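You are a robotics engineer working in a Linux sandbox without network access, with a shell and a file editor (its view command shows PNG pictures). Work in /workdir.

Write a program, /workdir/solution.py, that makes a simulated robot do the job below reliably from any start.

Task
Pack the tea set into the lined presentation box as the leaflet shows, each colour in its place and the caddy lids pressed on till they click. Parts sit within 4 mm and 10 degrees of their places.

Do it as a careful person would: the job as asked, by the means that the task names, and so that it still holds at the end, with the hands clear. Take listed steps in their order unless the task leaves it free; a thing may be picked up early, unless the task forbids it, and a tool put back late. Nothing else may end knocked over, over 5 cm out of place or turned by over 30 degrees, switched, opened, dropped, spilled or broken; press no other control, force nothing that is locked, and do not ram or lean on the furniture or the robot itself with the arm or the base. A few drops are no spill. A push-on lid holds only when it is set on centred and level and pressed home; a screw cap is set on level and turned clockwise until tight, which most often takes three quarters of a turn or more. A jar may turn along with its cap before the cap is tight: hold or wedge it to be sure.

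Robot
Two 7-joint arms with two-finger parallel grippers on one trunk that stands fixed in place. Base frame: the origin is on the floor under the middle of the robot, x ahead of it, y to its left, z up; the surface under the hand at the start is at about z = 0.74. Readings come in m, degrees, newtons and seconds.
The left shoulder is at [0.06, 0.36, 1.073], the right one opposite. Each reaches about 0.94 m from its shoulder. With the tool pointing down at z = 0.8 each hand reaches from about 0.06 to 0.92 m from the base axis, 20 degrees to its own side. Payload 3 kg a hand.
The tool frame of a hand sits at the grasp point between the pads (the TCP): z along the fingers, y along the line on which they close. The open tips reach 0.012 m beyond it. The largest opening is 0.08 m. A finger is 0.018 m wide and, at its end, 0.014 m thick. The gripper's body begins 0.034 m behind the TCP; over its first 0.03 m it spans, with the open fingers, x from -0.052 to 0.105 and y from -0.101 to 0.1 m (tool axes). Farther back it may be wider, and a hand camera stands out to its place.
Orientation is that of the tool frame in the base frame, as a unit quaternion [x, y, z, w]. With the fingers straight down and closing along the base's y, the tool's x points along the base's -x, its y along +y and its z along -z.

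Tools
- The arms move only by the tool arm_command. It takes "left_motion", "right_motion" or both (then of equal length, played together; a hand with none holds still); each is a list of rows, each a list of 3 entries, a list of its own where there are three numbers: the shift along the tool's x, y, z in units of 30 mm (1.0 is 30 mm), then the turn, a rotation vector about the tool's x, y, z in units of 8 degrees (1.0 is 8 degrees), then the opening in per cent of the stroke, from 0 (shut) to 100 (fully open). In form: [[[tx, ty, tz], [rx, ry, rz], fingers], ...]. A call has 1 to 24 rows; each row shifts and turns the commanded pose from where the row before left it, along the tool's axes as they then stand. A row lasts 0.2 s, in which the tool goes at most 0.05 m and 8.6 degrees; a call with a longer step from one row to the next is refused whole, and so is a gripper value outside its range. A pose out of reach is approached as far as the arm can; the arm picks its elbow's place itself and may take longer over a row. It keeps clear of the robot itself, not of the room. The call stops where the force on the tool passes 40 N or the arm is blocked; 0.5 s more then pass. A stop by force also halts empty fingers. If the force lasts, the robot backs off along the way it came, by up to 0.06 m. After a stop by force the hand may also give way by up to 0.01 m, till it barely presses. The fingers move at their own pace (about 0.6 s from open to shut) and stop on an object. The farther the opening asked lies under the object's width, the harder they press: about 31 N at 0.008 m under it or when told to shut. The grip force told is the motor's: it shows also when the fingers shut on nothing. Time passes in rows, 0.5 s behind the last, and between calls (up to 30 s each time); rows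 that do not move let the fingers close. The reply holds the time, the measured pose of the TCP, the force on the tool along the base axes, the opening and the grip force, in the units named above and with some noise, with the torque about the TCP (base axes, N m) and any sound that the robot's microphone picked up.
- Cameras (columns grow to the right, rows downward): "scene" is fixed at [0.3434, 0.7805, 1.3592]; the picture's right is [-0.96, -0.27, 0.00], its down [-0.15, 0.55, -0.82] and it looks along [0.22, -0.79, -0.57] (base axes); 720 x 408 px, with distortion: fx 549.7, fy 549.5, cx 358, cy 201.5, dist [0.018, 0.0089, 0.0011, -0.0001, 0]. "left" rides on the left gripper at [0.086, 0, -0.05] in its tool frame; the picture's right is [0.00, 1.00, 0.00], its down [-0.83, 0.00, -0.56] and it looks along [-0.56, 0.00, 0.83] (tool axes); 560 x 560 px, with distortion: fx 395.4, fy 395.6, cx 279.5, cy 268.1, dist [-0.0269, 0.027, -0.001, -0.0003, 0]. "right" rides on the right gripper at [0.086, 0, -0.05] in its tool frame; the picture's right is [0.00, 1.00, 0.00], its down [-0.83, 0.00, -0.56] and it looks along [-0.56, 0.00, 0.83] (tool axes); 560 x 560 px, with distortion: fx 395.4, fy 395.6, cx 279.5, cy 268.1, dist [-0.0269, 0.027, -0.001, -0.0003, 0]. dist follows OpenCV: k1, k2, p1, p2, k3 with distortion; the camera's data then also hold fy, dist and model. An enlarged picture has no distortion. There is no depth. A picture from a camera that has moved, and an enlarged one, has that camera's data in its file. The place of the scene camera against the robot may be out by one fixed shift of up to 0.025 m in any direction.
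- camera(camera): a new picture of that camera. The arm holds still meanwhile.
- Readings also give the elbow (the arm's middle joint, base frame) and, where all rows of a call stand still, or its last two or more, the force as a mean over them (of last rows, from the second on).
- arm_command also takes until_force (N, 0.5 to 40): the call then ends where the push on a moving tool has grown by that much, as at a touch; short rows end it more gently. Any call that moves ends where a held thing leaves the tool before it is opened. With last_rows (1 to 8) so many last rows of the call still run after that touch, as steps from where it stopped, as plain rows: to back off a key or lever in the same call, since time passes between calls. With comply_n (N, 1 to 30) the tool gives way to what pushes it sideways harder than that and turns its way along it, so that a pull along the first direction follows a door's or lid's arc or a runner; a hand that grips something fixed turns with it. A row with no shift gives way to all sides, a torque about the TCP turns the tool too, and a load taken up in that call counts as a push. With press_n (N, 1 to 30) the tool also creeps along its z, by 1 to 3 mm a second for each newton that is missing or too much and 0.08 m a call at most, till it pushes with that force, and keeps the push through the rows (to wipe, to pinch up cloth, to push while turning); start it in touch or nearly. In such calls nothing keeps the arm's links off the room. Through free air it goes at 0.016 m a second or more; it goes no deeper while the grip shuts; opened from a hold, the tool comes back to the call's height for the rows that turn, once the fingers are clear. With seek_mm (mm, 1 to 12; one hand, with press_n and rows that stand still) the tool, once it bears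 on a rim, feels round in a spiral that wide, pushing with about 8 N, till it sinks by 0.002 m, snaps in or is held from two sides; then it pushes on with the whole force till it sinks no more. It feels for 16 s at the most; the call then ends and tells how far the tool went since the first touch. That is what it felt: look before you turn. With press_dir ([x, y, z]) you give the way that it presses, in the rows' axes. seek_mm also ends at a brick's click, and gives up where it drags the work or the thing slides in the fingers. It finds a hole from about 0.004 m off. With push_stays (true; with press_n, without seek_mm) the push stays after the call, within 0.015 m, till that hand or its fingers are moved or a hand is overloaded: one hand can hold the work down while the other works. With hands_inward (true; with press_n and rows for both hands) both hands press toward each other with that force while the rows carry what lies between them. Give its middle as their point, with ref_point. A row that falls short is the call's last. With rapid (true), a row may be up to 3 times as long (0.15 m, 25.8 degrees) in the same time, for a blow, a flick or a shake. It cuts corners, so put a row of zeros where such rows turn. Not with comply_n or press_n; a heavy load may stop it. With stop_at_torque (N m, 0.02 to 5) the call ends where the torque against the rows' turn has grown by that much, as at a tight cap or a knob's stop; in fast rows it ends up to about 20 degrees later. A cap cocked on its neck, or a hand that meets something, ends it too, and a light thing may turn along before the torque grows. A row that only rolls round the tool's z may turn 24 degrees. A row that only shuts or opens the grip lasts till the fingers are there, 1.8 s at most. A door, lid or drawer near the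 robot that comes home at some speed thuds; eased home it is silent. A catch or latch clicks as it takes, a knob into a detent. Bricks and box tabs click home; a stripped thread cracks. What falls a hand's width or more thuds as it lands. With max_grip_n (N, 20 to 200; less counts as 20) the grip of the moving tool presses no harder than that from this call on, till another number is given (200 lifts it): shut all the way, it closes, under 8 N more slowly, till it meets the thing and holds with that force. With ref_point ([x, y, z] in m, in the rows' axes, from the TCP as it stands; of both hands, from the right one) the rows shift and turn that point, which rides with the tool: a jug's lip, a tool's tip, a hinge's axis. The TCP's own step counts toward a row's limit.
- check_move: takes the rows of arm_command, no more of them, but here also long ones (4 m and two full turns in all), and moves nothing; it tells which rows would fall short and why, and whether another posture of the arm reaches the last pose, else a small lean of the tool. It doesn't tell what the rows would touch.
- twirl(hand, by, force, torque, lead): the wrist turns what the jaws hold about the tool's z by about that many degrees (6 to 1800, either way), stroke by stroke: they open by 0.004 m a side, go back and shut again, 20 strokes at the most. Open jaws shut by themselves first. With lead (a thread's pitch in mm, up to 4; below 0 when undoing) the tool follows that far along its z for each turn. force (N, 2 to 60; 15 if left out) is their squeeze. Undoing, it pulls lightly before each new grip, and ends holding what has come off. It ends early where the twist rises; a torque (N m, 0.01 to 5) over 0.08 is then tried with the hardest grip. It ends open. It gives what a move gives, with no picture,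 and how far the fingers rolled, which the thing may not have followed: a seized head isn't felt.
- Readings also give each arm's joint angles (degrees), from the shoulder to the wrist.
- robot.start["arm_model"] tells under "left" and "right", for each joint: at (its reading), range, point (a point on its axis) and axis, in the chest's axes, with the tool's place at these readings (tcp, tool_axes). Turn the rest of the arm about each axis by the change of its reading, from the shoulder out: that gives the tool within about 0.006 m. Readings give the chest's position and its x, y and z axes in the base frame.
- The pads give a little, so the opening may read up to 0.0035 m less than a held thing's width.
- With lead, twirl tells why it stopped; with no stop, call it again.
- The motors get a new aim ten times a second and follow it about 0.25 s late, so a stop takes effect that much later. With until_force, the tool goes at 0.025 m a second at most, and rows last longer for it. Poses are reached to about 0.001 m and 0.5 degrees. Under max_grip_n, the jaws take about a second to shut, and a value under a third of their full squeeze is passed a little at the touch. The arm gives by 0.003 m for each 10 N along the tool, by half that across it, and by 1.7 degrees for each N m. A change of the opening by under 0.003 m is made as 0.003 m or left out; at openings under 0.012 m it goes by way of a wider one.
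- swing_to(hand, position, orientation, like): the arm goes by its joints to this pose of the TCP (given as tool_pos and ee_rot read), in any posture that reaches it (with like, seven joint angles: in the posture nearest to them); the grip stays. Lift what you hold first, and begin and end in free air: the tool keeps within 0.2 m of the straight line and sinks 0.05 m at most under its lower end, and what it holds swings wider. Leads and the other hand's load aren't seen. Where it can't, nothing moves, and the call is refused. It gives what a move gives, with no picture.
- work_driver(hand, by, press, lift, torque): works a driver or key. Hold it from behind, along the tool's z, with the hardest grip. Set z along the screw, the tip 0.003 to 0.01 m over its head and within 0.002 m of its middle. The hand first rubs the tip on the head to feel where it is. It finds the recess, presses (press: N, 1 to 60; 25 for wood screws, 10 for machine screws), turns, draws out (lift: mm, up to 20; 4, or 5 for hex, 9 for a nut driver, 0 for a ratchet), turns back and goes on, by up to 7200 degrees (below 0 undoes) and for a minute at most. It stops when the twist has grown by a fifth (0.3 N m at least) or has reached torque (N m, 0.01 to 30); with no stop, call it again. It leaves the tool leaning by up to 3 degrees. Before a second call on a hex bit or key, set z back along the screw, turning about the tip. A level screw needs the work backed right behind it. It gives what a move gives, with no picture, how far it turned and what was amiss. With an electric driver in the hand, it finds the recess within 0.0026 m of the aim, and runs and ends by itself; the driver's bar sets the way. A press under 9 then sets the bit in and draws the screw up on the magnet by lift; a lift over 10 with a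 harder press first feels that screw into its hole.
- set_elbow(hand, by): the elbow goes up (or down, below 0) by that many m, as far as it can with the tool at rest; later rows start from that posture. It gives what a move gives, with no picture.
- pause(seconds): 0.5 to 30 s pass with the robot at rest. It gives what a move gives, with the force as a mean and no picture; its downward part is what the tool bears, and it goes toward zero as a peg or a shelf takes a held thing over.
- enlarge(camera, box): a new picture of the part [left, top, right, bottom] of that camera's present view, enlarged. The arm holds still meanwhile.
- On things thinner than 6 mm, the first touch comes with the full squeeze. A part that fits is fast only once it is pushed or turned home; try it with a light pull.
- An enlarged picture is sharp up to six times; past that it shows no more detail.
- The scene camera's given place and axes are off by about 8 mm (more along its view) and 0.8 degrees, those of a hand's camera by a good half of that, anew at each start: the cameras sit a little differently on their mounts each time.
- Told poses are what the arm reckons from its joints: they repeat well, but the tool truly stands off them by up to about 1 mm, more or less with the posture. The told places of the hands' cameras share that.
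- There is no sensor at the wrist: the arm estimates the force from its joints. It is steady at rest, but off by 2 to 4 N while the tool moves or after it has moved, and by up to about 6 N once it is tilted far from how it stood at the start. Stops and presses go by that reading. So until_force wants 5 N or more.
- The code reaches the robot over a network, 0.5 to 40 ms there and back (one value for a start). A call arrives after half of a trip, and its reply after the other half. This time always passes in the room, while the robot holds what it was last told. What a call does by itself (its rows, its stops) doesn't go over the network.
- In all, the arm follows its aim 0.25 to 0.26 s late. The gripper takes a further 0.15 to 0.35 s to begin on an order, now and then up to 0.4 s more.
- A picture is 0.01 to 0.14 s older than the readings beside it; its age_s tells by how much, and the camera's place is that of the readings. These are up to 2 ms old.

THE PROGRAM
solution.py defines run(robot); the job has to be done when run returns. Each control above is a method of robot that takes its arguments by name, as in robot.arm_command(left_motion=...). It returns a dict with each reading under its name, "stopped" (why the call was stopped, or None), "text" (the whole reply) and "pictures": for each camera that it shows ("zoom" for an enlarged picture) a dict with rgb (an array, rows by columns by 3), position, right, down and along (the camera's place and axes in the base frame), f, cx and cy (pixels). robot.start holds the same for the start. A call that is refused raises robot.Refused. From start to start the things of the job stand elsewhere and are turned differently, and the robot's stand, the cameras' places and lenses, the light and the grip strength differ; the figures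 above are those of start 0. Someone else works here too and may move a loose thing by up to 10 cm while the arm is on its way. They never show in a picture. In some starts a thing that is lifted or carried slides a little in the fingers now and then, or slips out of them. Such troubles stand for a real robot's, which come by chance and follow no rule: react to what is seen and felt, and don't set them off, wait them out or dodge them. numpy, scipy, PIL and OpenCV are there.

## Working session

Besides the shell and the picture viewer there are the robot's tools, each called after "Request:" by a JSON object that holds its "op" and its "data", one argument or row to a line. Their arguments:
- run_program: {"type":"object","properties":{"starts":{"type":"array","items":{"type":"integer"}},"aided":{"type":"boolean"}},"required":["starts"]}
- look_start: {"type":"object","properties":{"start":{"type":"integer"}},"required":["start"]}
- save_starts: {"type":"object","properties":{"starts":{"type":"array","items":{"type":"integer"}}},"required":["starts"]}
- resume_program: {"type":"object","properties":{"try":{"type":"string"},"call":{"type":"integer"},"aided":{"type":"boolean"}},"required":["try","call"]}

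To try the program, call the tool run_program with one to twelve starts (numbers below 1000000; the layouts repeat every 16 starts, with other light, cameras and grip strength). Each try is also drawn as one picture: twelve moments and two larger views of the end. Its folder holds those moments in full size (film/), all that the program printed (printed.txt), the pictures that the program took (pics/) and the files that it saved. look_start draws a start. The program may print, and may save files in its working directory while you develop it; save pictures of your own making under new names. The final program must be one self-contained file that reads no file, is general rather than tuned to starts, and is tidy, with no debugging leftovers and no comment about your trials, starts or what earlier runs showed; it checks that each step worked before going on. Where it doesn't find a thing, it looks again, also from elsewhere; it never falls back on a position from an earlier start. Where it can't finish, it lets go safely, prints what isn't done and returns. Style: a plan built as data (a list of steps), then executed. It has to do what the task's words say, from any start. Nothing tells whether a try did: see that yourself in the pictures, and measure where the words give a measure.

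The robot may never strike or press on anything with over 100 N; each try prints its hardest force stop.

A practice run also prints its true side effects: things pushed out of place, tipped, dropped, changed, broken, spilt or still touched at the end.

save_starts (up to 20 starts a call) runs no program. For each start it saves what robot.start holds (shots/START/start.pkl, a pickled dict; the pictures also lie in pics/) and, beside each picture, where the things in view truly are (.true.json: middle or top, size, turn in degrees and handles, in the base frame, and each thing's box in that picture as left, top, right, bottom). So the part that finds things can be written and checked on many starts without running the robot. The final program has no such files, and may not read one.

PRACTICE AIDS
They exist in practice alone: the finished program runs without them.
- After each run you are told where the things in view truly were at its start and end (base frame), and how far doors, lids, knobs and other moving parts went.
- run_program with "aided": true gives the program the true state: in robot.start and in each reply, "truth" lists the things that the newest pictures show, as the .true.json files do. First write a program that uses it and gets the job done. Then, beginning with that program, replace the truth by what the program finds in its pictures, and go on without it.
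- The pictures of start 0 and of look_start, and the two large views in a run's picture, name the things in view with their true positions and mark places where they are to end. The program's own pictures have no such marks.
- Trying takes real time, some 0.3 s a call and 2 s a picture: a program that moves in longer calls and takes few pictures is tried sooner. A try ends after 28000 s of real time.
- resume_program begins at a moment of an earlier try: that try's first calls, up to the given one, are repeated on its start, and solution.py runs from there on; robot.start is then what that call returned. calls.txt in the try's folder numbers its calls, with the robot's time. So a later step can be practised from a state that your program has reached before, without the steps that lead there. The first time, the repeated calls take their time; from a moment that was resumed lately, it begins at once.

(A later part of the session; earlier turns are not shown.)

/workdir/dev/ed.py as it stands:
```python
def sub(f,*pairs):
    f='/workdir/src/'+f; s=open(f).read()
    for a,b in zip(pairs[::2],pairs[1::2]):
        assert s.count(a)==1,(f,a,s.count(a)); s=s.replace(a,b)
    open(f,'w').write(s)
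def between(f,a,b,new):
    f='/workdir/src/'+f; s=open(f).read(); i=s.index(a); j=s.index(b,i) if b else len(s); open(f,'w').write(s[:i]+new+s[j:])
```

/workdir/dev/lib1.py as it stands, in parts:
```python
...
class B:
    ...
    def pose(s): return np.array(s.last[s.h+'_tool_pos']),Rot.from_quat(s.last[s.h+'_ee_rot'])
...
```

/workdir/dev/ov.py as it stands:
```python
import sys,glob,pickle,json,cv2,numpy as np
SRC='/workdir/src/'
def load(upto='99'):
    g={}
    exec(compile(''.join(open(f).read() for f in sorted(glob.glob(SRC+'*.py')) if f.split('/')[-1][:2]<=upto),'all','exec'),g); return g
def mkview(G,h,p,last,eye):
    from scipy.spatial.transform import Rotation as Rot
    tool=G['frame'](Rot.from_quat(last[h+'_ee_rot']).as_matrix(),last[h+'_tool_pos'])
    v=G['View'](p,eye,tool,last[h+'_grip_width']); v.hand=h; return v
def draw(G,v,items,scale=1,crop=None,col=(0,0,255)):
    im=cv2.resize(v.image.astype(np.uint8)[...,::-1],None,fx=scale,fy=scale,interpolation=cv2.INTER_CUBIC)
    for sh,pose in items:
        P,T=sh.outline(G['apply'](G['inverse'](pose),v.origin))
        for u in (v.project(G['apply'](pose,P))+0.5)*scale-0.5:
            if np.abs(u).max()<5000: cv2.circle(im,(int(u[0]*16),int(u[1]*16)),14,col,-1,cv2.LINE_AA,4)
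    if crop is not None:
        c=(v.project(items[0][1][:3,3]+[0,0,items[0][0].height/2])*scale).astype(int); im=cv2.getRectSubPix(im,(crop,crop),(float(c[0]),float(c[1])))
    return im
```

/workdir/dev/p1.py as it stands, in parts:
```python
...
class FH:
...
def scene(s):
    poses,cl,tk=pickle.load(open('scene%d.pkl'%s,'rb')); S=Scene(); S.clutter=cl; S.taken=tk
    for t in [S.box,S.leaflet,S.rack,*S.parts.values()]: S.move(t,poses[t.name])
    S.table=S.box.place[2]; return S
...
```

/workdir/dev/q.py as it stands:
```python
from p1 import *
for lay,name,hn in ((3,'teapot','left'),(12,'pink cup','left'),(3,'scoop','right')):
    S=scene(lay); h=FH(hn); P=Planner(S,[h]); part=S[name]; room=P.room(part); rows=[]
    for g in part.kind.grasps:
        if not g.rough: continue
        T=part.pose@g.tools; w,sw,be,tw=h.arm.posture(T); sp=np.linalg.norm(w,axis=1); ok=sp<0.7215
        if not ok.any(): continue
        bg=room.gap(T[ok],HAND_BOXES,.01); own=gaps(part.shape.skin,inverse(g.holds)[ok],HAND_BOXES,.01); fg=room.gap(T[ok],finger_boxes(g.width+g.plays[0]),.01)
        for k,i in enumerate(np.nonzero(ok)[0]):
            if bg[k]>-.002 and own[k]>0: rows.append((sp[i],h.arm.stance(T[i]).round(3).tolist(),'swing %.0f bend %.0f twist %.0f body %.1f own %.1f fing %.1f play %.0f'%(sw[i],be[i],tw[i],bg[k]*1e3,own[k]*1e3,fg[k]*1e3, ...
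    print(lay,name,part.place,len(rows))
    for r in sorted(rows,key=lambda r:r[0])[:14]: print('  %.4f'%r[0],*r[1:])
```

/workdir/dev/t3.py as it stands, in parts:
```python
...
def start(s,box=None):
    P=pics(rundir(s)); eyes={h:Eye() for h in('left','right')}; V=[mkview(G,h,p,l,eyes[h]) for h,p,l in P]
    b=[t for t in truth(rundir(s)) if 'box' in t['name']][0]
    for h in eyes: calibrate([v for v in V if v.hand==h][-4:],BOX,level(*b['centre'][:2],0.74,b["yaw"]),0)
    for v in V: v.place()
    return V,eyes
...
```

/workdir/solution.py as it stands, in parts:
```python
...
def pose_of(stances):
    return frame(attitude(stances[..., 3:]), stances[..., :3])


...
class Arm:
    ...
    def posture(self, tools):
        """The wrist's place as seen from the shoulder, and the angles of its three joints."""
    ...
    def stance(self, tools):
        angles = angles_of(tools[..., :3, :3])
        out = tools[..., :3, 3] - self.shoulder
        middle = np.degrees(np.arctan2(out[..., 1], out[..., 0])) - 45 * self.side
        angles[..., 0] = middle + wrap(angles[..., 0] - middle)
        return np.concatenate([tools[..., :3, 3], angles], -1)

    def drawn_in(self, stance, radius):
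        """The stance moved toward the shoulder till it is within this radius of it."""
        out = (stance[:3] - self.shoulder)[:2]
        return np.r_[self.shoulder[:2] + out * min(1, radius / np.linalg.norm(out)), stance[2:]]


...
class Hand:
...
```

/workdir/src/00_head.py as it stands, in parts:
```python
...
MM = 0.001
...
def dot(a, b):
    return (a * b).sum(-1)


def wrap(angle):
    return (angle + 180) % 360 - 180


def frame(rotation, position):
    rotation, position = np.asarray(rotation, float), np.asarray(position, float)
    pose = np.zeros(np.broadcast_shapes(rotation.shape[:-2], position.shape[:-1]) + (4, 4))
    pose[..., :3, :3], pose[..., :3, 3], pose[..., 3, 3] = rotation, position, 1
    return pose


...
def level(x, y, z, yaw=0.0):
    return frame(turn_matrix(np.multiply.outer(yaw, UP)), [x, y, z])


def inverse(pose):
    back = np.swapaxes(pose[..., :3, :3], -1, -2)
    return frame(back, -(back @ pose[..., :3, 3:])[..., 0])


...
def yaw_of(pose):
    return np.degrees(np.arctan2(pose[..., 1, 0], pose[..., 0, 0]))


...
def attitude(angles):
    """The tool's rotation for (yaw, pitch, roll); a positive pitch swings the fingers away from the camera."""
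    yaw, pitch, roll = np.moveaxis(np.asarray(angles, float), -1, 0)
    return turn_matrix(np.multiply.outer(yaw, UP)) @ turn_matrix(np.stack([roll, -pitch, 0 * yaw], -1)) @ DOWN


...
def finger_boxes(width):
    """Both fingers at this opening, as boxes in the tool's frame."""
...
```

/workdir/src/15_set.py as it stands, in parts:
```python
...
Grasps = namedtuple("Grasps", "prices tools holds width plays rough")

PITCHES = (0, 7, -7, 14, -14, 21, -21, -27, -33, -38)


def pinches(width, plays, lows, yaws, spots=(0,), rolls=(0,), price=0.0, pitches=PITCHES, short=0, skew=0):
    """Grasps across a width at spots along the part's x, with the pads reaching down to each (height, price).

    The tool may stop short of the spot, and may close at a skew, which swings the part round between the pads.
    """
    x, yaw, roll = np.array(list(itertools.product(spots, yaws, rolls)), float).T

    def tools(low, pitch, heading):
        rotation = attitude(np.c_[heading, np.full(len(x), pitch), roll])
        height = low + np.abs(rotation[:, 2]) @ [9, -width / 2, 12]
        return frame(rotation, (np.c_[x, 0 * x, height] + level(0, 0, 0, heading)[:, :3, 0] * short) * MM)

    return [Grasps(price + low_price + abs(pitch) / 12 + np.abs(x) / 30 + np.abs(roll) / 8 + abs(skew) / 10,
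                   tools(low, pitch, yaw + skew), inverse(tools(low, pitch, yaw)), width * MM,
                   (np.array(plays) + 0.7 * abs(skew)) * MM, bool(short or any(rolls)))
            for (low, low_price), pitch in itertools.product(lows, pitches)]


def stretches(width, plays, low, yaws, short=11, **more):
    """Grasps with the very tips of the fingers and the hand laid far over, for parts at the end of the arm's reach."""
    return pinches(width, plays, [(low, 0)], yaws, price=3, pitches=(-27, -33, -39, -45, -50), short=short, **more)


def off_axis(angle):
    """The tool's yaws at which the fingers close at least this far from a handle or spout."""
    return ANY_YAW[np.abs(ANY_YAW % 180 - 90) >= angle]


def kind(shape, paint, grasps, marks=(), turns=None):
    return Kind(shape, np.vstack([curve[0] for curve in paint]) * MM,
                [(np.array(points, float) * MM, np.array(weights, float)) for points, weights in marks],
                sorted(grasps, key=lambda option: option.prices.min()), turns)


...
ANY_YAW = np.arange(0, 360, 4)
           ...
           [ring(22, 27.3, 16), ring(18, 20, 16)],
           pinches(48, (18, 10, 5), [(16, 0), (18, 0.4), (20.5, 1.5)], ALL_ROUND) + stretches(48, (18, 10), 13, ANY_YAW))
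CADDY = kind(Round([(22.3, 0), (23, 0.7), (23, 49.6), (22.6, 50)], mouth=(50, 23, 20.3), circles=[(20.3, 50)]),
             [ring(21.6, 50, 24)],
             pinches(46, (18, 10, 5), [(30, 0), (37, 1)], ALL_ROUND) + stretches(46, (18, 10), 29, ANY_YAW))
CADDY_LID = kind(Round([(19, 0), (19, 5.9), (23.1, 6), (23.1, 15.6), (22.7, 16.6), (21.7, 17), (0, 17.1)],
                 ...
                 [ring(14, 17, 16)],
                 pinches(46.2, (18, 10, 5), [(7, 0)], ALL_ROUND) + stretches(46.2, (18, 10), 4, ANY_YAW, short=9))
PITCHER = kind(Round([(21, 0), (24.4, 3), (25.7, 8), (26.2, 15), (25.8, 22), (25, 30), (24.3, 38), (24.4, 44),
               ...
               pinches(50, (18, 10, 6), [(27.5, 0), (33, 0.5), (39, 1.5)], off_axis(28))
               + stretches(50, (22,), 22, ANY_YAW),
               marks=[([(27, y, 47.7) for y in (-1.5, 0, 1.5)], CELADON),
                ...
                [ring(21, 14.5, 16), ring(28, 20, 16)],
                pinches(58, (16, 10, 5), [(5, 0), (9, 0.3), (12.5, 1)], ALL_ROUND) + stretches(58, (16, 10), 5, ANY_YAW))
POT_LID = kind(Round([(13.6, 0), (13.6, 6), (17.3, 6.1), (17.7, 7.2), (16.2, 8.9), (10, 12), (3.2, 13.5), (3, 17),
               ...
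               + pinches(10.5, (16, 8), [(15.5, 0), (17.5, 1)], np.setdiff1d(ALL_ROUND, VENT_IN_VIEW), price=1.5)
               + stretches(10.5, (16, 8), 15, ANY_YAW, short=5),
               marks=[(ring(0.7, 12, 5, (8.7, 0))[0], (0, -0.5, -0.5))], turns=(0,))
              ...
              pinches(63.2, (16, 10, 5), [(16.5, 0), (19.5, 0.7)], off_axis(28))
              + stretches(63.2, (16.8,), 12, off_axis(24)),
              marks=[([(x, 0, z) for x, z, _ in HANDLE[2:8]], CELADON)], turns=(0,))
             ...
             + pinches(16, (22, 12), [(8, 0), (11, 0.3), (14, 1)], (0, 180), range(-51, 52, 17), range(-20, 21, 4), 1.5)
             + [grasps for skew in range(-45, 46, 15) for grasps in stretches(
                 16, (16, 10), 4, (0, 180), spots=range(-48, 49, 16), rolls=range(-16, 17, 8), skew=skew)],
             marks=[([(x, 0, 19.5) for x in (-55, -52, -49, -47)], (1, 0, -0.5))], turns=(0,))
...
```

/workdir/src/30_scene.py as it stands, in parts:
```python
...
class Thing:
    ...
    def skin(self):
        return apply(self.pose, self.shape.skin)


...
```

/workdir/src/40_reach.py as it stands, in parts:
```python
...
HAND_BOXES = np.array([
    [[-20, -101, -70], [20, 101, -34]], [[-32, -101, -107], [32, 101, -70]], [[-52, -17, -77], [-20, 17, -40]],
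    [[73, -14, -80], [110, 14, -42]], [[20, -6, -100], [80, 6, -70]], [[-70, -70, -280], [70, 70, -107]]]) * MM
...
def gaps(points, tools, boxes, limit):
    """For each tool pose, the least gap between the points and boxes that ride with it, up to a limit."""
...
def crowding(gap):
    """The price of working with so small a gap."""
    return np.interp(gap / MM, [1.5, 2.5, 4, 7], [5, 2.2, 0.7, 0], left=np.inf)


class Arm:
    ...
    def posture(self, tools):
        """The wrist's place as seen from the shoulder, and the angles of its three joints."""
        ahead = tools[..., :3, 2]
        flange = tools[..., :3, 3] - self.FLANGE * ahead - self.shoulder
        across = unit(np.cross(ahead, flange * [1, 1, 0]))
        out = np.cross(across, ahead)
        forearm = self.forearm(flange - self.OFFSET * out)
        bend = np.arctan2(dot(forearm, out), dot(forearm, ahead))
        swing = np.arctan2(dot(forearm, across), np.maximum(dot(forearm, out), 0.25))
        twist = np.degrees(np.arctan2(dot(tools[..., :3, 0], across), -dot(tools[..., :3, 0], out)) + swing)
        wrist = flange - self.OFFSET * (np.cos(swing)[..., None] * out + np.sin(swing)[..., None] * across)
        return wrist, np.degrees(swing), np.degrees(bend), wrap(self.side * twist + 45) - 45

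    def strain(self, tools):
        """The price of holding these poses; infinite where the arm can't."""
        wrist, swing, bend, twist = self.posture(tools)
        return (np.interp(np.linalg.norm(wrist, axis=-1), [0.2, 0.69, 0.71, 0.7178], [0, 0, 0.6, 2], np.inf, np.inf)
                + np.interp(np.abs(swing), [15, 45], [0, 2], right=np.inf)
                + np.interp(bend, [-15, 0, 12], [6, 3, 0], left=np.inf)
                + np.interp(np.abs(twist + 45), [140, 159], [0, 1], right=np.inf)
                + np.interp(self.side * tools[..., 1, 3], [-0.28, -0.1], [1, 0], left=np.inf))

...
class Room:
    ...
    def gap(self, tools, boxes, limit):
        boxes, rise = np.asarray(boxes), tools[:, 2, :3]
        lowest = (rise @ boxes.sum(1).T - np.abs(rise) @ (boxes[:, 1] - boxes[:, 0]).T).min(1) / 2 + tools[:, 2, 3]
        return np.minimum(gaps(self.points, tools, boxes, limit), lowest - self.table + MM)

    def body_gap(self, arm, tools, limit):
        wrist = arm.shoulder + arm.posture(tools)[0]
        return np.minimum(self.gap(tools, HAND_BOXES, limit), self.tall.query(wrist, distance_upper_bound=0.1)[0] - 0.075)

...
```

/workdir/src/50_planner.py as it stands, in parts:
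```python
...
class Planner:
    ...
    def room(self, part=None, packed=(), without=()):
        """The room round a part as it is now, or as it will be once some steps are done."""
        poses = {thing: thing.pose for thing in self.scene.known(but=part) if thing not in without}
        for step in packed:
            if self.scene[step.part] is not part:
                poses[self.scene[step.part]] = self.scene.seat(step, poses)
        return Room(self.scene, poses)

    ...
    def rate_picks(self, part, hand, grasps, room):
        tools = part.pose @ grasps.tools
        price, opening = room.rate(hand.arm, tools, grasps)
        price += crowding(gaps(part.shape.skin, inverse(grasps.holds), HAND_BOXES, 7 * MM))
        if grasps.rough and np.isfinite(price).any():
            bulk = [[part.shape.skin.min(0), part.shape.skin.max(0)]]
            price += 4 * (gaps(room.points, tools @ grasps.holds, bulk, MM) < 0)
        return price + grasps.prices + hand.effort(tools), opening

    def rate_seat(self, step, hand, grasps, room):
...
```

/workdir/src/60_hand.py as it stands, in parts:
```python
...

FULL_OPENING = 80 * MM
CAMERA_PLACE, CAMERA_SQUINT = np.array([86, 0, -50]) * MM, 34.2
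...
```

View /workdir/dev/m12.png

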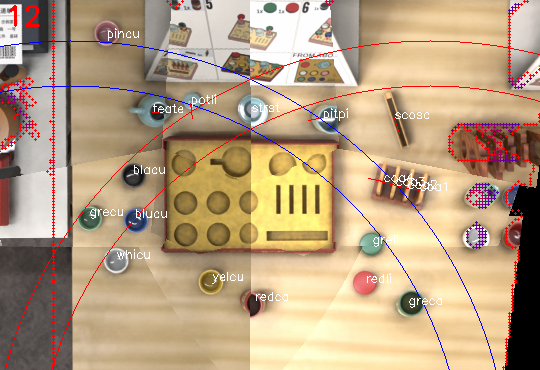

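```bash
cd /workdir/dev && cat > e3.py <<'EOF'
from ed import *
between('15_set.py','PITCHES = ','def off_axis','''PITCHES = (0, 7, -7, 14, -14, 21, -21, -27, -33, -38)
WIDEST = 80


def pinches(width, plays, lows, yaws, spots=(0,), rolls=(0,), price=0.0, pitches=PITCHES, short=0, aside=0, skew=0):
    """Grasps across a width at spots along the part's x, with the pads reaching down to each (height, price).

    The tool may stop short of the spot. It may also stand aside or close at a skew; the pads then push the part home.
    """
    x, yaw, roll = np.array(list(itertools.product(spots, yaws, rolls)), float).T
    plays = np.unique(np.minimum(np.array(plays) + 2 * abs(aside) + abs(skew), WIDEST - width))[::-1]
    price = price + np.abs(x) / 30 + np.abs(roll) / 8 + abs(aside) / 6 + abs(skew) / 10

    def tools(low, pitch, heading, aside):
        rotation = attitude(np.c_[heading, np.full(len(x), pitch), roll])
        height = low + np.abs(rotation[:, 2]) @ [9, -width / 2, 12]
        return frame(rotation, (np.c_[x, 0 * x, height] + level(0, 0, 0, heading)[:, :3, :2] @ [short, aside]) * MM)

    return [Grasps(price + low_price + abs(pitch) / 12, tools(low, pitch, yaw + skew, aside),
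                   inverse(tools(low, pitch, yaw, 0)), width * MM, plays * MM, bool(short or any(rolls)))
            for (low, low_price), pitch in itertools.product(lows, pitches)]


def stretches(width, plays, lows, yaws, short=11, asides=(0, 12, -12), skews=(0,), **more):
    """Grasps with the very tips of the fingers and the hand laid far over, for parts at the end of the arm's reach."""
    return [grasps for aside, skew in itertools.product(asides, skews) for grasps in pinches(
        width, plays, [(low, k) for k, low in enumerate(lows)], yaws, price=3, pitches=(-27, -33, -39, -45),
        short=short, aside=aside, skew=skew, **more)]


''')
sub('15_set.py','ALL_ROUND) + stretches(48, (18, 10), 13, ANY_YAW))','ALL_ROUND)\n           + stretches(48, (18, 10), (13,), ANY_YAW))',
'stretches(46, (18, 10), 29, ANY_YAW)','stretches(46, (18, 10), (29,), ANY_YAW)',
'stretches(46.2, (18, 10), 4, ANY_YAW, short=9)','stretches(46.2, (18, 10), (4,), ANY_YAW, short=9)',
'stretches(50, (22,), 22, ANY_YAW)','stretches(50, (22,), (22,), ANY_YAW, asides=(0, 10, -10))',
'ALL_ROUND) + stretches(58, (16, 10), 5, ANY_YAW))','ALL_ROUND)\n                + stretches(58, (16, 10), (5,), ANY_YAW, asides=(0, 7, -7)))',
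'stretches(10.5, (16, 8), 15, ANY_YAW, short=5)','stretches(10.5, (16, 8), (15,), ANY_YAW, short=5)',
'stretches(63.2, (16.8,), 12, off_axis(24))','stretches(63.2, (18,), (12, 17), off_axis(24), asides=(0, 4, -4), rolls=(0, 10, -10))',
'''             + [grasps for skew in range(-45, 46, 15) for grasps in stretches(
                 16, (16, 10), 4, (0, 180), spots=range(-48, 49, 16), rolls=range(-16, 17, 8), skew=skew)],''',
'''             + stretches(16, (20,), (4, 9), (0, 180), 8, (0,), range(-56, 57, 14), spots=range(-48, 49, 16),
                         rolls=range(-12, 13, 6)),''')
sub('50_planner.py','''            price += 4 * (gaps(room.points, tools @ grasps.holds, bulk, MM) < 0)
''','''            price += 4 * (gaps(room.points, tools @ grasps.holds, bulk, MM) < 0)
            price += crowding(gaps(part.shape.skin, grasps.tools, finger_boxes(grasps.width + grasps.plays[-1]), 4 * MM))
''')
sub('60_hand.py','FULL_OPENING = 80 * MM','FULL_OPENING = WIDEST * MM')
EOF
python3 e3.py; export OMP_NUM_THREADS=1 OPENBLAS_NUM_THREADS=1; sed -i 's/sp<0.7215/sp<0.7195/' q.py; python3 q.py; python3 p1.py 1 3 12
```

```text
3 teapot [0.93652631 0.23276899 0.74      ] 67
  0.7027 [0.925, 0.235, 0.767, -170.135, -45.0, 10.0] swing 16 bend 2 twist -142 body 6.0 own 10.0 fing 4.5 play 17
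  0.7040 [0.926, 0.231, 0.767, -170.135, -45.0, 10.0] swing 17 bend 2 twist -141 body 5.5 own 10.0 fing 3.8 play 17
  0.7042 [0.925, 0.235, 0.767, -170.135, -39.0, 10.0] swing 8 bend 10 twist -151 body 3.0 own 10.0 fing 4.2 play 17
  0.7043 [0.925, 0.235, 0.762, -170.135, -45.0, 10.0] swing 16 bend 2 twist -142 body 4.0 own 9.2 fing -0.5 play 17
  0.7051 [0.925, 0.234, 0.767, -166.135, -45.0, 10.0] swing 26 bend 3 twist -125 body 1.6 own 10.0 fing 4.5 play 17
  0.7053 [0.926, 0.227, 0.767, -170.135, -45.0, 10.0] swing 17 bend 3 twist -140 body 4.9 own 10.0 fing 0.8 play 17
  0.7055 [0.926, 0.231, 0.767, -170.135, -39.0, 10.0] swing 9 bend 10 twist -151 body 2.7 own 10.0 fing 4.2 play 17
  0.7056 [0.926, 0.231, 0.762, -170.135, -45.0, 10.0] swing 17 bend 3 twist -141 body 3.5 own 9.2 fing -0.5 play 17
  0.7057 [0.925, 0.235, 0.762, -170.135, -39.0, 10.0] swing 8 bend 10 twist -151 body 1.2 own 8.3 fing -0.8 play 17
  0.7061 [0.925, 0.234, 0.767, -166.135, -39.0, 10.0] swing 17 bend 11 twist -137 body -0.7 own 10.0 fing 4.2 play 17
  0.7066 [0.925, 0.234, 0.762, -166.135, -45.0, 10.0] swing 26 bend 3 twist -125 body -0.0 own 9.2 fing -0.5 play 17
  0.7066 [0.926, 0.23, 0.767, -166.135, -45.0, 10.0] swing 27 bend 4 twist -124 body 0.8 own 10.0 fing 2.5 play 17
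  0.7068 [0.926, 0.227, 0.767, -170.135, -39.0, 10.0] swing 9 bend 11 twist -150 body 2.0 own 10.0 fing 0.9 play 17
  0.7068 [0.926, 0.227, 0.762, -170.135, -45.0, 10.0] swing 17 bend 3 twist -140 body 3.1 own 9.2 fing -0.5 play 17
12 pink cup [0.94426268 0.28720198 0.74      ] 31
  0.7076 [0.936, 0.301, 0.768, -192.0, -45.0, -0.0] swing -21 bend 6 twist -215 body -0.6 own 10.0 fing 10.0 play 32
  0.7104 [0.936, 0.301, 0.768, -192.0, -39.0, -0.0] swing -16 bend 14 twist -208 body -1.1 own 10.0 fing 10.0 play 32
  0.7112 [0.937, 0.302, 0.768, -196.0, -45.0, -0.0] swing -29 bend 8 twist 130 body 1.7 own 10.0 fing 10.0 play 32
  0.7116 [0.929, 0.281, 0.768, -204.0, -45.0, 0.0] swing -40 bend 10 twist 109 body 0.1 own 10.0 fing 10.0 play 32
  0.7120 [0.929, 0.281, 0.768, -204.0, -39.0, -0.0] swing -29 bend 17 twist 124 body -1.7 own 10.0 fing 10.0 play 32
  0.7130 [0.937, 0.302, 0.768, -196.0, -39.0, 0.0] swing -21 bend 16 twist -219 body 1.1 own 10.0 fing 10.0 play 32
  0.7133 [0.929, 0.282, 0.768, -208.0, -39.0, 0.0] swing -29 bend 20 twist 118 body 2.6 own 10.0 fing 10.0 play 32
  0.7147 [0.929, 0.283, 0.768, -212.0, -39.0, 0.0] swing -29 bend 23 twist 113 body 6.8 own 10.0 fing 10.0 play 32
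  0.7148 [0.934, 0.292, 0.768, -204.0, -39.0, -0.0] swing -26 bend 19 twist 126 body -1.7 own 10.0 fing 10.0 play 18
  0.7150 [0.929, 0.282, 0.768, -208.0, -45.0, -0.0] swing -45 bend 13 twist 99 body 4.9 own 10.0 fing 10.0 play 32
  0.7152 [0.938, 0.302, 0.768, -200.0, -45.0, -0.0] swing -35 bend 10 twist 118 body 4.3 own 10.0 fing 10.0 play 32
  0.7153 [0.936, 0.301, 0.768, -192.0, -33.0, -0.0] swing -7 bend 25 twist -198 body -2.0 own 10.0 fing 10.0 play 32
  0.7154 [0.938, 0.302, 0.768, -200.0, -39.0, 0.0] swing -22 bend 19 twist 134 body 3.5 own 10.0 fing 10.0 play 32
  0.7155 [0.934, 0.292, 0.768, -204.0, -45.0, 0.0] swing -40 bend 12 twist 108 body 0.1 own 10.0 fing 10.0 play 18
3 scoop [ 0.9459339  -0.34737202  0.74      ] 79
  0.7029 [0.929, -0.397, 0.762, 202.306, -39.0, 12.0] swing 18 bend 9 twist 133 body -1.3 own 10.0 fing -2.0 play 64
  0.7059 [0.929, -0.397, 0.762, 202.306, -33.0, 12.0] swing 7 bend 17 twist -214 body 0.9 own 10.0 fing -2.3 play 64
  0.7072 [0.929, -0.397, 0.757, 202.306, -33.0, 12.0] swing 7 bend 17 twist -214 body -0.9 own 10.0 fing -7.3 play 64
  0.7082 [0.932, -0.382, 0.762, 202.306, -33.0, 12.0] swing 5 bend 18 twist -211 body 1.9 own 10.0 fing -2.3 play 64
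  0.7096 [0.932, -0.382, 0.757, 202.306, -33.0, 12.0] swing 5 bend 18 twist -211 body -1.4 own 10.0 fing -7.3 play 64
  0.7098 [0.929, -0.397, 0.763, 202.306, -39.0, 6.0] swing 31 bend 14 twist 117 body 5.0 own 10.0 fing 4.0 play 64
  0.7104 [0.929, -0.397, 0.763, 202.306, -33.0, 6.0] swing 15 bend 22 twist -225 body 9.2 own 10.0 fing 3.8 play 64
  0.7109 [0.935, -0.366, 0.762, 202.306, -33.0, 12.0] swing 4 bend 19 twist -207 body 1.5 own 10.0 fing -2.3 play 64
  0.7110 [0.929, -0.397, 0.758, 202.306, -39.0, 6.0] swing 31 bend 14 twist 117 body 2.3 own 10.0 fing -1.0 play 64
  0.7112 [0.932, -0.382, 0.763, 202.306, -39.0, 6.0] swing 29 bend 14 twist 120 body -1.9 own 10.0 fing 4.0 play 64
  0.7116 [0.929, -0.397, 0.758, 202.306, -33.0, 6.0] swing 15 bend 23 twist -225 body 7.2 own 10.0 fing -1.2 play 64
  0.7123 [0.932, -0.382, 0.763, 202.306, -33.0, 6.0] swing 13 bend 23 twist -222 body 7.7 own 10.0 fing 3.8 play 64
  0.7126 [0.935, -0.366, 0.763, 202.306, -39.0, 6.0] swing 26 bend 15 twist 125 body -1.1 own 10.0 fing 4.0 play 64
  0.7127 [0.929, -0.397, 0.762, 202.306, -27.0, 12.0] swing 1 bend 27 twist -206 body 7.9 own 10.0 fing -2.5 play 64
layout 3 moves 21 worst 30.9 19s
  teapot      l RELAY 21.2(put 1.7) pick [-170  -39   10] h27 o17 rough | put [426  66 -54] o12 d0 z235 4.1s
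  coaster 2   r seat  5.2(put 1.2) pick [-82   0   0] h50 o16 | put [ 666 -135   93] o6 d0 z150 1.1s
  coaster 3   r seat  5.5(put 1.5) pick [98  0  0] h50 o16 | put [ 668 -160   93] o2 d0 z150 1.1s
  coaster 1   r seat  7.5(put 1.6) pick [8 0 0] h52 o10 | put [ 665 -110    3] o2 d0 z152 1.0s
  scoop       r RELAY 30.9(put 0.6) pick [216 -39   6] h23 o62 rough | put [ 579 -353   10] o12 d0 NOROUTE1 NOROUTE2 0.9s
layout 12 moves 20 worst 24.8 6s
  pink cup    l RELAY 24.8(put 0.9) pick [-212  -39    0] h28 o32 rough | put [413   8 -42] o12 d0 NOROUTE1 NOROUTE2 0.3s
  coaster 1   r seat  6.9(put 1.6) pick [166   0   0] h52 o10 | put [622 -61 180] o2 d0 z152 0.2s
  coaster 3   r seat  6.0(put 1.8) pick [76  0  0] h50 o16 | put [ 622 -111   90] o2 d0 z150 0.1s
```

```bash
cd /workdir && cat src/*.py > solution.py && cat >> solution.py <<'EOF'


def run(robot):
    print([(j["range"]) for j in robot.start["arm_model"]["left"]["joints"]] if "joints" in robot.start["arm_model"]["left"] else robot.start["arm_model"]["left"].get("range"))
    H = {n: Hand(robot, n) for n in ("left", "right")}
    C = [("left", [0.936, 0.301, 0.768, y, p, r]) for p in (-33, -39, -45) for y, r in ((-192, 0), (-196, 0), (-200, 0), (-204, 0))]
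    C += [("left", [0.929, 0.283, 0.768, y, -39, 0]) for y in (-208, -212)]
    C += [("left", [0.925, 0.235, 0.767, -170, p, 10]) for p in (-39, -45)]
    C += [("right", [0.929, -0.397, 0.763, 202.3, p, 6]) for p in (-27, -33, -39)] + [("right", [0.932, -0.382, 0.763, 202.3, -33, 6]), ("right", [0.93, -0.385, 0.763, 216, -39, 6]), ("right", [0.93, -0.385, 0.763, 216, -33, 6])]
    for n, c in C:
        h = H[n]; c = np.array(c, float); up = c + [0, 0, .07, 0, 0, 0]; s0 = h.arm.stance(h.tool)
        mid = h.arm.drawn_in(np.r_[up[:3], -150 * h.arm.side, 0, 0], 0.68)
        way = np.vstack([np.linspace(s0, mid, 7)[1:], np.linspace(mid, up, 11)[1:], np.linspace(up, c, 4)[1:]])
        poses = pose_of(way); steps = inverse(np.vstack([[h.tool], poses[:-1]])) @ poses
        turns = np.degrees(Rotation.from_matrix(steps[:, :3, :3]).as_rotvec())
        rows = [[(s[:3, 3] / 0.03).tolist(), (t / 8).tolist(), 100] for s, t in zip(steps, turns)]
        r = robot.check_move(**{n + "_motion": rows})
        w, sw, be, tw = h.arm.posture(poses[-1])
        print(n, c[3:], 'span %.4f sw %.0f be %.0f tw %.0f' % (np.linalg.norm(w), sw, be, tw), '|', ' '.join(l for l in r["text"].split("\n") if not l.startswith(("left_", "right_", "chest", "t:")))[:330])
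EOF
```

```text
(no output)
```

Request:
{"op": "run_program", "data": {
  "starts": [12]
}}

```text
start 12: the program ran to its end; ended at 0 s after 22 calls; force stops 0; side effects: none; picture: runs/013_start12/film.png
truly, at the start (base frame, m): lined presentation box middle [0.63, 0.0, 0.759], turned -90.0 degrees; tasting cup middle [0.502, 0.267, 0.754], turned -40.0 degrees; tasting cup middle [0.459, 0.074, 0.754], turned -174.0 degrees; tasting cup middle [0.944, 0.287, 0.754], turned 158.0 degrees; tasting cup middle [0.589, 0.321, 0.754], turned 36.0 degrees; tasting cup middle [0.584, 0.231, 0.754], turned -118.0 degrees; tasting cup middle [0.672, 0.234, 0.754], turned 77.0 degrees; little teapot middle [0.794, 0.202, 0.765], turned -93.0 degrees; little teapot lid middle [0.812, 0.119, 0.754], turned -175.0 degrees; sharing pitcher middle [0.785, -0.147, 0.764], turned 99.0 degrees; tea strainer middle [0.796, -0.004, 0.75], turned 80.0 degrees; sample caddy middle [0.42, -0.01, 0.765], turned 52.0 degrees; sample caddy middle [0.411, -0.317, 0.765], turned -62.0 degrees; cup coaster middle [0.656, -0.267, 0.772], turned -104.0 degrees; cup coaster middle [0.65, -0.292, 0.772], turned -104.0 degrees; cup coaster middle [0.644, -0.316, 0.772], turned -104.0 degrees
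truly, at the end (base frame, m): lined presentation box middle [0.63, 0.0, 0.759], turned -90.0 degrees; tasting cup middle [0.502, 0.267, 0.754], turned -40.0 degrees; tasting cup middle [0.459, 0.074, 0.754], turned -174.0 degrees; tasting cup middle [0.944, 0.287, 0.754], turned 158.0 degrees; tasting cup middle [0.589, 0.321, 0.754], turned 36.0 degrees; tasting cup middle [0.584, 0.231, 0.754], turned -118.0 degrees; tasting cup middle [0.672, 0.234, 0.754], turned 77.0 degrees; little teapot middle [0.794, 0.202, 0.765], turned -93.0 degrees; little teapot lid middle [0.812, 0.119, 0.754], turned -175.0 degrees; sharing pitcher middle [0.785, -0.147, 0.764], turned 99.0 degrees; tea strainer middle [0.796, -0.004, 0.75], turned 80.0 degrees; sample caddy middle [0.42, -0.01, 0.765], turned 52.0 degrees; sample caddy middle [0.411, -0.317, 0.765], turned -62.0 degrees; cup coaster middle [0.656, -0.267, 0.772], turned -104.0 degrees; cup coaster middle [0.65, -0.292, 0.772], turned -104.0 degrees; cup coaster middle [0.644, -0.316, 0.772], turned -104.0 degrees
[[-164.0, 164.0], [-99.0, 99.0], [-164.0, 164.0], [6.0, 174.0], [-164.0, 164.0], [-33.0, 179.0], [-209.0, 119.0]]
left [-192.  -33.    0.] span 0.7153 sw -7 be 25 tw -198 | every row is in reach
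left [-196.  -33.    0.] span 0.7163 sw -9 be 27 tw -206 | every row is in reach
left [-200.  -33.    0.] span 0.7176 sw -11 be 29 tw -213 | every row is in reach
left [-204.  -33.    0.] span 0.7192 sw -11 be 32 tw -218 | every row is in reach
left [-192.  -39.    0.] span 0.7104 sw -16 be 14 tw -208 | every row is in reach
left [-196.  -39.    0.] span 0.7123 sw -21 be 16 tw -219 | every row is in reach
left [-200.  -39.    0.] span 0.7141 sw -24 be 18 tw 132 | every row is in reach
left [-204.  -39.    0.] span 0.7157 sw -25 be 20 tw 126 | every row is in reach
left [-192.  -45.    0.] span 0.7076 sw -21 be 6 tw -215 | every row is in reach
left [-196.  -45.    0.] span 0.7103 sw -29 be 7 tw 130 | every row is in reach
left [-200.  -45.    0.] span 0.7134 sw -36 be 10 tw 118 | every row is in reach
left [-204.  -45.    0.] span 0.7169 sw -41 be 13 tw 107 | every row is in reach
left [-208.  -39.    0.] span 0.7133 sw -29 be 20 tw 118 | every row is in reach
left [-212.  -39.    0.] span 0.7149 sw -28 be 23 tw 114 | every row is in reach
left [-170.  -39.   10.] span 0.7042 sw 9 be 10 tw -151 | every row is in reach
left [-170.  -45.   10.] span 0.7027 sw 17 be 2 tw -141 | every row is in reach
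right [202.3 -27.    6. ] span 0.7173 sw 6 be 34 tw -214 | every row is in reach
right [202.3 -33.    6. ] span 0.7105 sw 15 be 22 tw -225 | every row is in reach
right [202.3 -39.    6. ] span 0.7099 sw 31 be 14 tw 117 | every row is in reach
right [202.3 -33.    6. ] span 0.7123 sw 13 be 23 tw -222 | every row is in reach
right [216. -39.   6.] span 0.7155 sw 30 be 24 tw 101 | right hand would fall short: row 19 (row 19: joint 2, 7 at its end (1 is at the shoulder); short by 0.024 m and 0.0 degrees; another posture of the arm reaches the last pose)
right [216. -33.   6.] span 0.7171 sw 17 be 31 tw 117 | right hand would fall short: row 19 (row 19: joint 2, 7 at its end (1 is at the shoulder); short by 0.022 m and 0.0 degrees; another posture of the arm reaches the last pose)
```

```bash
cd /workdir/dev && cat > e3.py <<'EOF'
from ed import *
sub('40_reach.py','''        twist = np.degrees(np.arctan2(dot(tools[..., :3, 0], across), -dot(tools[..., :3, 0], out)) + swing)
''','''        twist = np.degrees(np.arctan2(dot(tools[..., :3, 0], across), -dot(tools[..., :3, 0], out)))
''','''np.degrees(swing), np.degrees(bend), wrap(self.side * twist + 45) - 45''','''self.side * np.degrees(swing), np.degrees(bend), wrap(self.side * twist + 45)''',
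'''        """The wrist's place as seen from the shoulder, and the angles of its three joints."""''','''        """The wrist's place as seen from the shoulder, and how far it swings, bends and twists from mid-range."""''',
'''                + np.interp(np.abs(twist + 45), [140, 159], [0, 1], right=np.inf)
''','''                + np.interp(np.abs(twist), [159, 161], [0, 0.5], right=np.inf)
                + np.interp(np.abs(twist + swing), [140, 159, 164, 205], [0, 1, 4, 6], right=np.inf)
''')
EOF
python3 e3.py; export OMP_NUM_THREADS=1 OPENBLAS_NUM_THREADS=1; cat > q2.py <<'EOF'
from p1 import *
for lay,name,hn in ((3,'teapot','left'),(12,'pink cup','left'),(3,'scoop','right')):
    S=scene(lay); h=FH(hn); P=Planner(S,[h]); part=S[name]; room=P.room(part); rows=[]
    for g in part.kind.grasps:
        pr,op=P.rate_picks(part,h,g,room); T=part.pose@g.tools
        for k in np.nonzero(np.isfinite(pr))[0]:
            w,sw,be,tw=h.arm.posture(T[k]); t=T[k:k+1]; fb=finger_boxes(op[k])
            rows.append((pr[k],h.arm.stance(T[k]).round(3).tolist(),'base %.1f strain %.1f span %.4f sw %.0f be %.0f tw %.0f body %.1f fing %.1f ownf %.1f clut %.0f open %.0f'%(g.prices[k],h.arm.strain(T[k]),np.linalg.norm(w),sw,be,tw,room.body_gap(h.arm,t,.01)[0]*1e3,room.gap(t,fb,.01)[0]*1e3,gaps(part.skin(),t,fb,.01)[0]*1e3,gaps(room.clutter,t,[*HAND_BOXES,*fb],.03)[0]*1e3,op[k]*1e3)))
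    print(lay,name,len(rows))
    for r in sorted(rows,key=lambda r:r[0])[:6]: print('  %.1f'%r[0],*r[1:])
EOF
python3 q2.py;  python3 p1.py 1 3 12
```

```text
3 teapot 2
  16.0 [0.926, 0.231, 0.767, -170.135, -39.0, 10.0] base 8.5 strain 0.8 span 0.7055 sw 9 be 10 tw -114 body 2.7 fing 4.2 ownf 3.4 clut 4 open 80
  16.9 [0.926, 0.231, 0.767, -170.135, -45.0, 10.0] base 9.0 strain 2.9 span 0.7040 sw 17 be 2 tw -112 body 5.5 fing 3.8 ownf 3.1 clut 6 open 80
12 pink cup 2
  25.2 [0.938, 0.302, 0.768, -200.0, -39.0, 0.0] base 8.2 strain 6.9 span 0.7154 sw -22 be 19 tw -159 body 3.5 fing 10.0 ownf 3.9 clut -22 open 80
  29.9 [0.937, 0.302, 0.768, -196.0, -45.0, -0.0] base 8.8 strain 7.8 span 0.7112 sw -29 be 8 tw -155 body 1.7 fing 10.0 ownf 3.8 clut -22 open 80
3 scoop 1
  26.7 [0.939, -0.35, 0.763, 202.306, -33.0, 6.0] base 13.1 strain 6.6 span 0.7172 sw -9 be 26 tw -161 body 8.0 fing 3.8 ownf 1.6 clut 9 open 80
layout 3 moves 21 worst 31.8 22s
  teapot      l RELAY 21.2(put 1.7) pick [-170  -39   10] h27 o17 rough | put [426  66 -54] o12 d0 z235 3.8s
  coaster 2   r seat  5.2(put 1.2) pick [-82   0   0] h50 o16 | put [ 666 -135   93] o6 d0 z150 1.2s
  coaster 3   r seat  5.5(put 1.5) pick [98  0  0] h50 o16 | put [ 668 -160   93] o2 d0 z150 1.1s
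  coaster 1   r seat  7.5(put 1.6) pick [8 0 0] h52 o10 | put [ 665 -110    3] o2 d0 z152 1.4s
  scoop       r RELAY 31.8(put 0.6) pick [202 -33   6] h23 o64 rough | put [ 548 -359   10] o12 d0 z157 1.2s
layout 12 moves 20 worst 29.4 6s
  pink cup    l RELAY 29.4(put 0.9) pick [-200  -39    0] h28 o32 rough | put [413   8 -40] o12 d0 z222 0.3s
  coaster 1   r seat  6.9(put 1.6) pick [166   0   0] h52 o10 | put [622 -61 180] o2 d0 z152 0.2s
  coaster 3   r seat  6.0(put 1.8) pick [76  0  0] h50 o16 | put [ 622 -111   90] o2 d0 z150 0.1s
```

```bash
cd /workdir/dev && export OMP_NUM_THREADS=1 OPENBLAS_NUM_THREADS=1; ls ../runs/007_start12/pics | head -30; cat > q3.py <<'EOF'
from p1 import *
S=scene(12); c=S.clutter; k=(c[:,0]>.8)&(c[:,1]>.25)
for z in np.unique(c[:,2].round(3)):
    p=c[k&(abs(c[:,2]-z)<.002)]
    out=[]
    for x in (.84,.87,.9,.93,.96,.99,1.02,1.05):
        q=p[abs(p[:,0]-x)<.004]; out.append('%.3f'%q[:,1].min() if len(q) else '  -  ')
    print('%.0f'%((z-.74)*1e3),*out)
print(S.leaflet.place,yaw_of(S.leaflet.pose))
EOF
python3 q3.py; python3 - <<'EOF'
import cv2,glob,numpy as np
f=sorted(glob.glob('/workdir/runs/007_start12/pics/*'))
f=[x for x in f if x.endswith('png')]
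L=[x for x in f if 'left' in x]; sc=[x for x in f if 'scene' in x][0]
a=cv2.imread(sc); a=cv2.resize(a,(988,560))
cv2.imwrite('a.png',np.vstack([np.hstack([a,np.zeros((560,132,3),np.uint8)]),np.hstack([cv2.imread(L[3]),cv2.imread(L[7])])]))
EOF
```

```text
000_left.json
000_left.png
000_right.json
000_right.png
000_scene.json
000_scene.png
003_left.json
003_left.png
006_left.json
006_left.png
008_left.json
008_left.png
010_left.json
010_left.png
013_left.json
013_left.png
015_left.json
015_left.png
018_left.json
018_left.png
020_left.json
020_left.png
023_left.json
023_left.png
025_left.json
025_left.png
028_left.json
028_left.png
032_right.json
032_right.png
6 0.394 0.394 0.394 0.394 0.394 0.394 0.394 0.286
18 0.394 0.394 0.394 0.394 0.394 0.394 0.394 0.286
30 0.394 0.394 0.394 0.394 0.394 0.394 0.394 0.286
42 0.394 0.394 0.394 0.394 0.394 0.394 0.394 0.286
54 0.394 0.394 0.394 0.394 0.394 0.394 0.394 0.286
66 0.394 0.394 0.394 0.394 0.394 0.394 0.394 0.286
78 0.394 0.394 0.394 0.394 0.394 0.394 0.394 0.286
90 0.394 0.394 0.394 0.394 0.394 0.394 0.394 0.286
102 0.394 0.394 0.394 0.394 0.394 0.394 0.394 0.286
114 0.394 0.394 0.394 0.394 0.394 0.394 0.394 0.286
126 0.394 0.394 0.394 0.394 0.394 0.394 0.394 0.286
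[ 0.85120154 -0.00144964  0.74      ] -0.559551083522542
```

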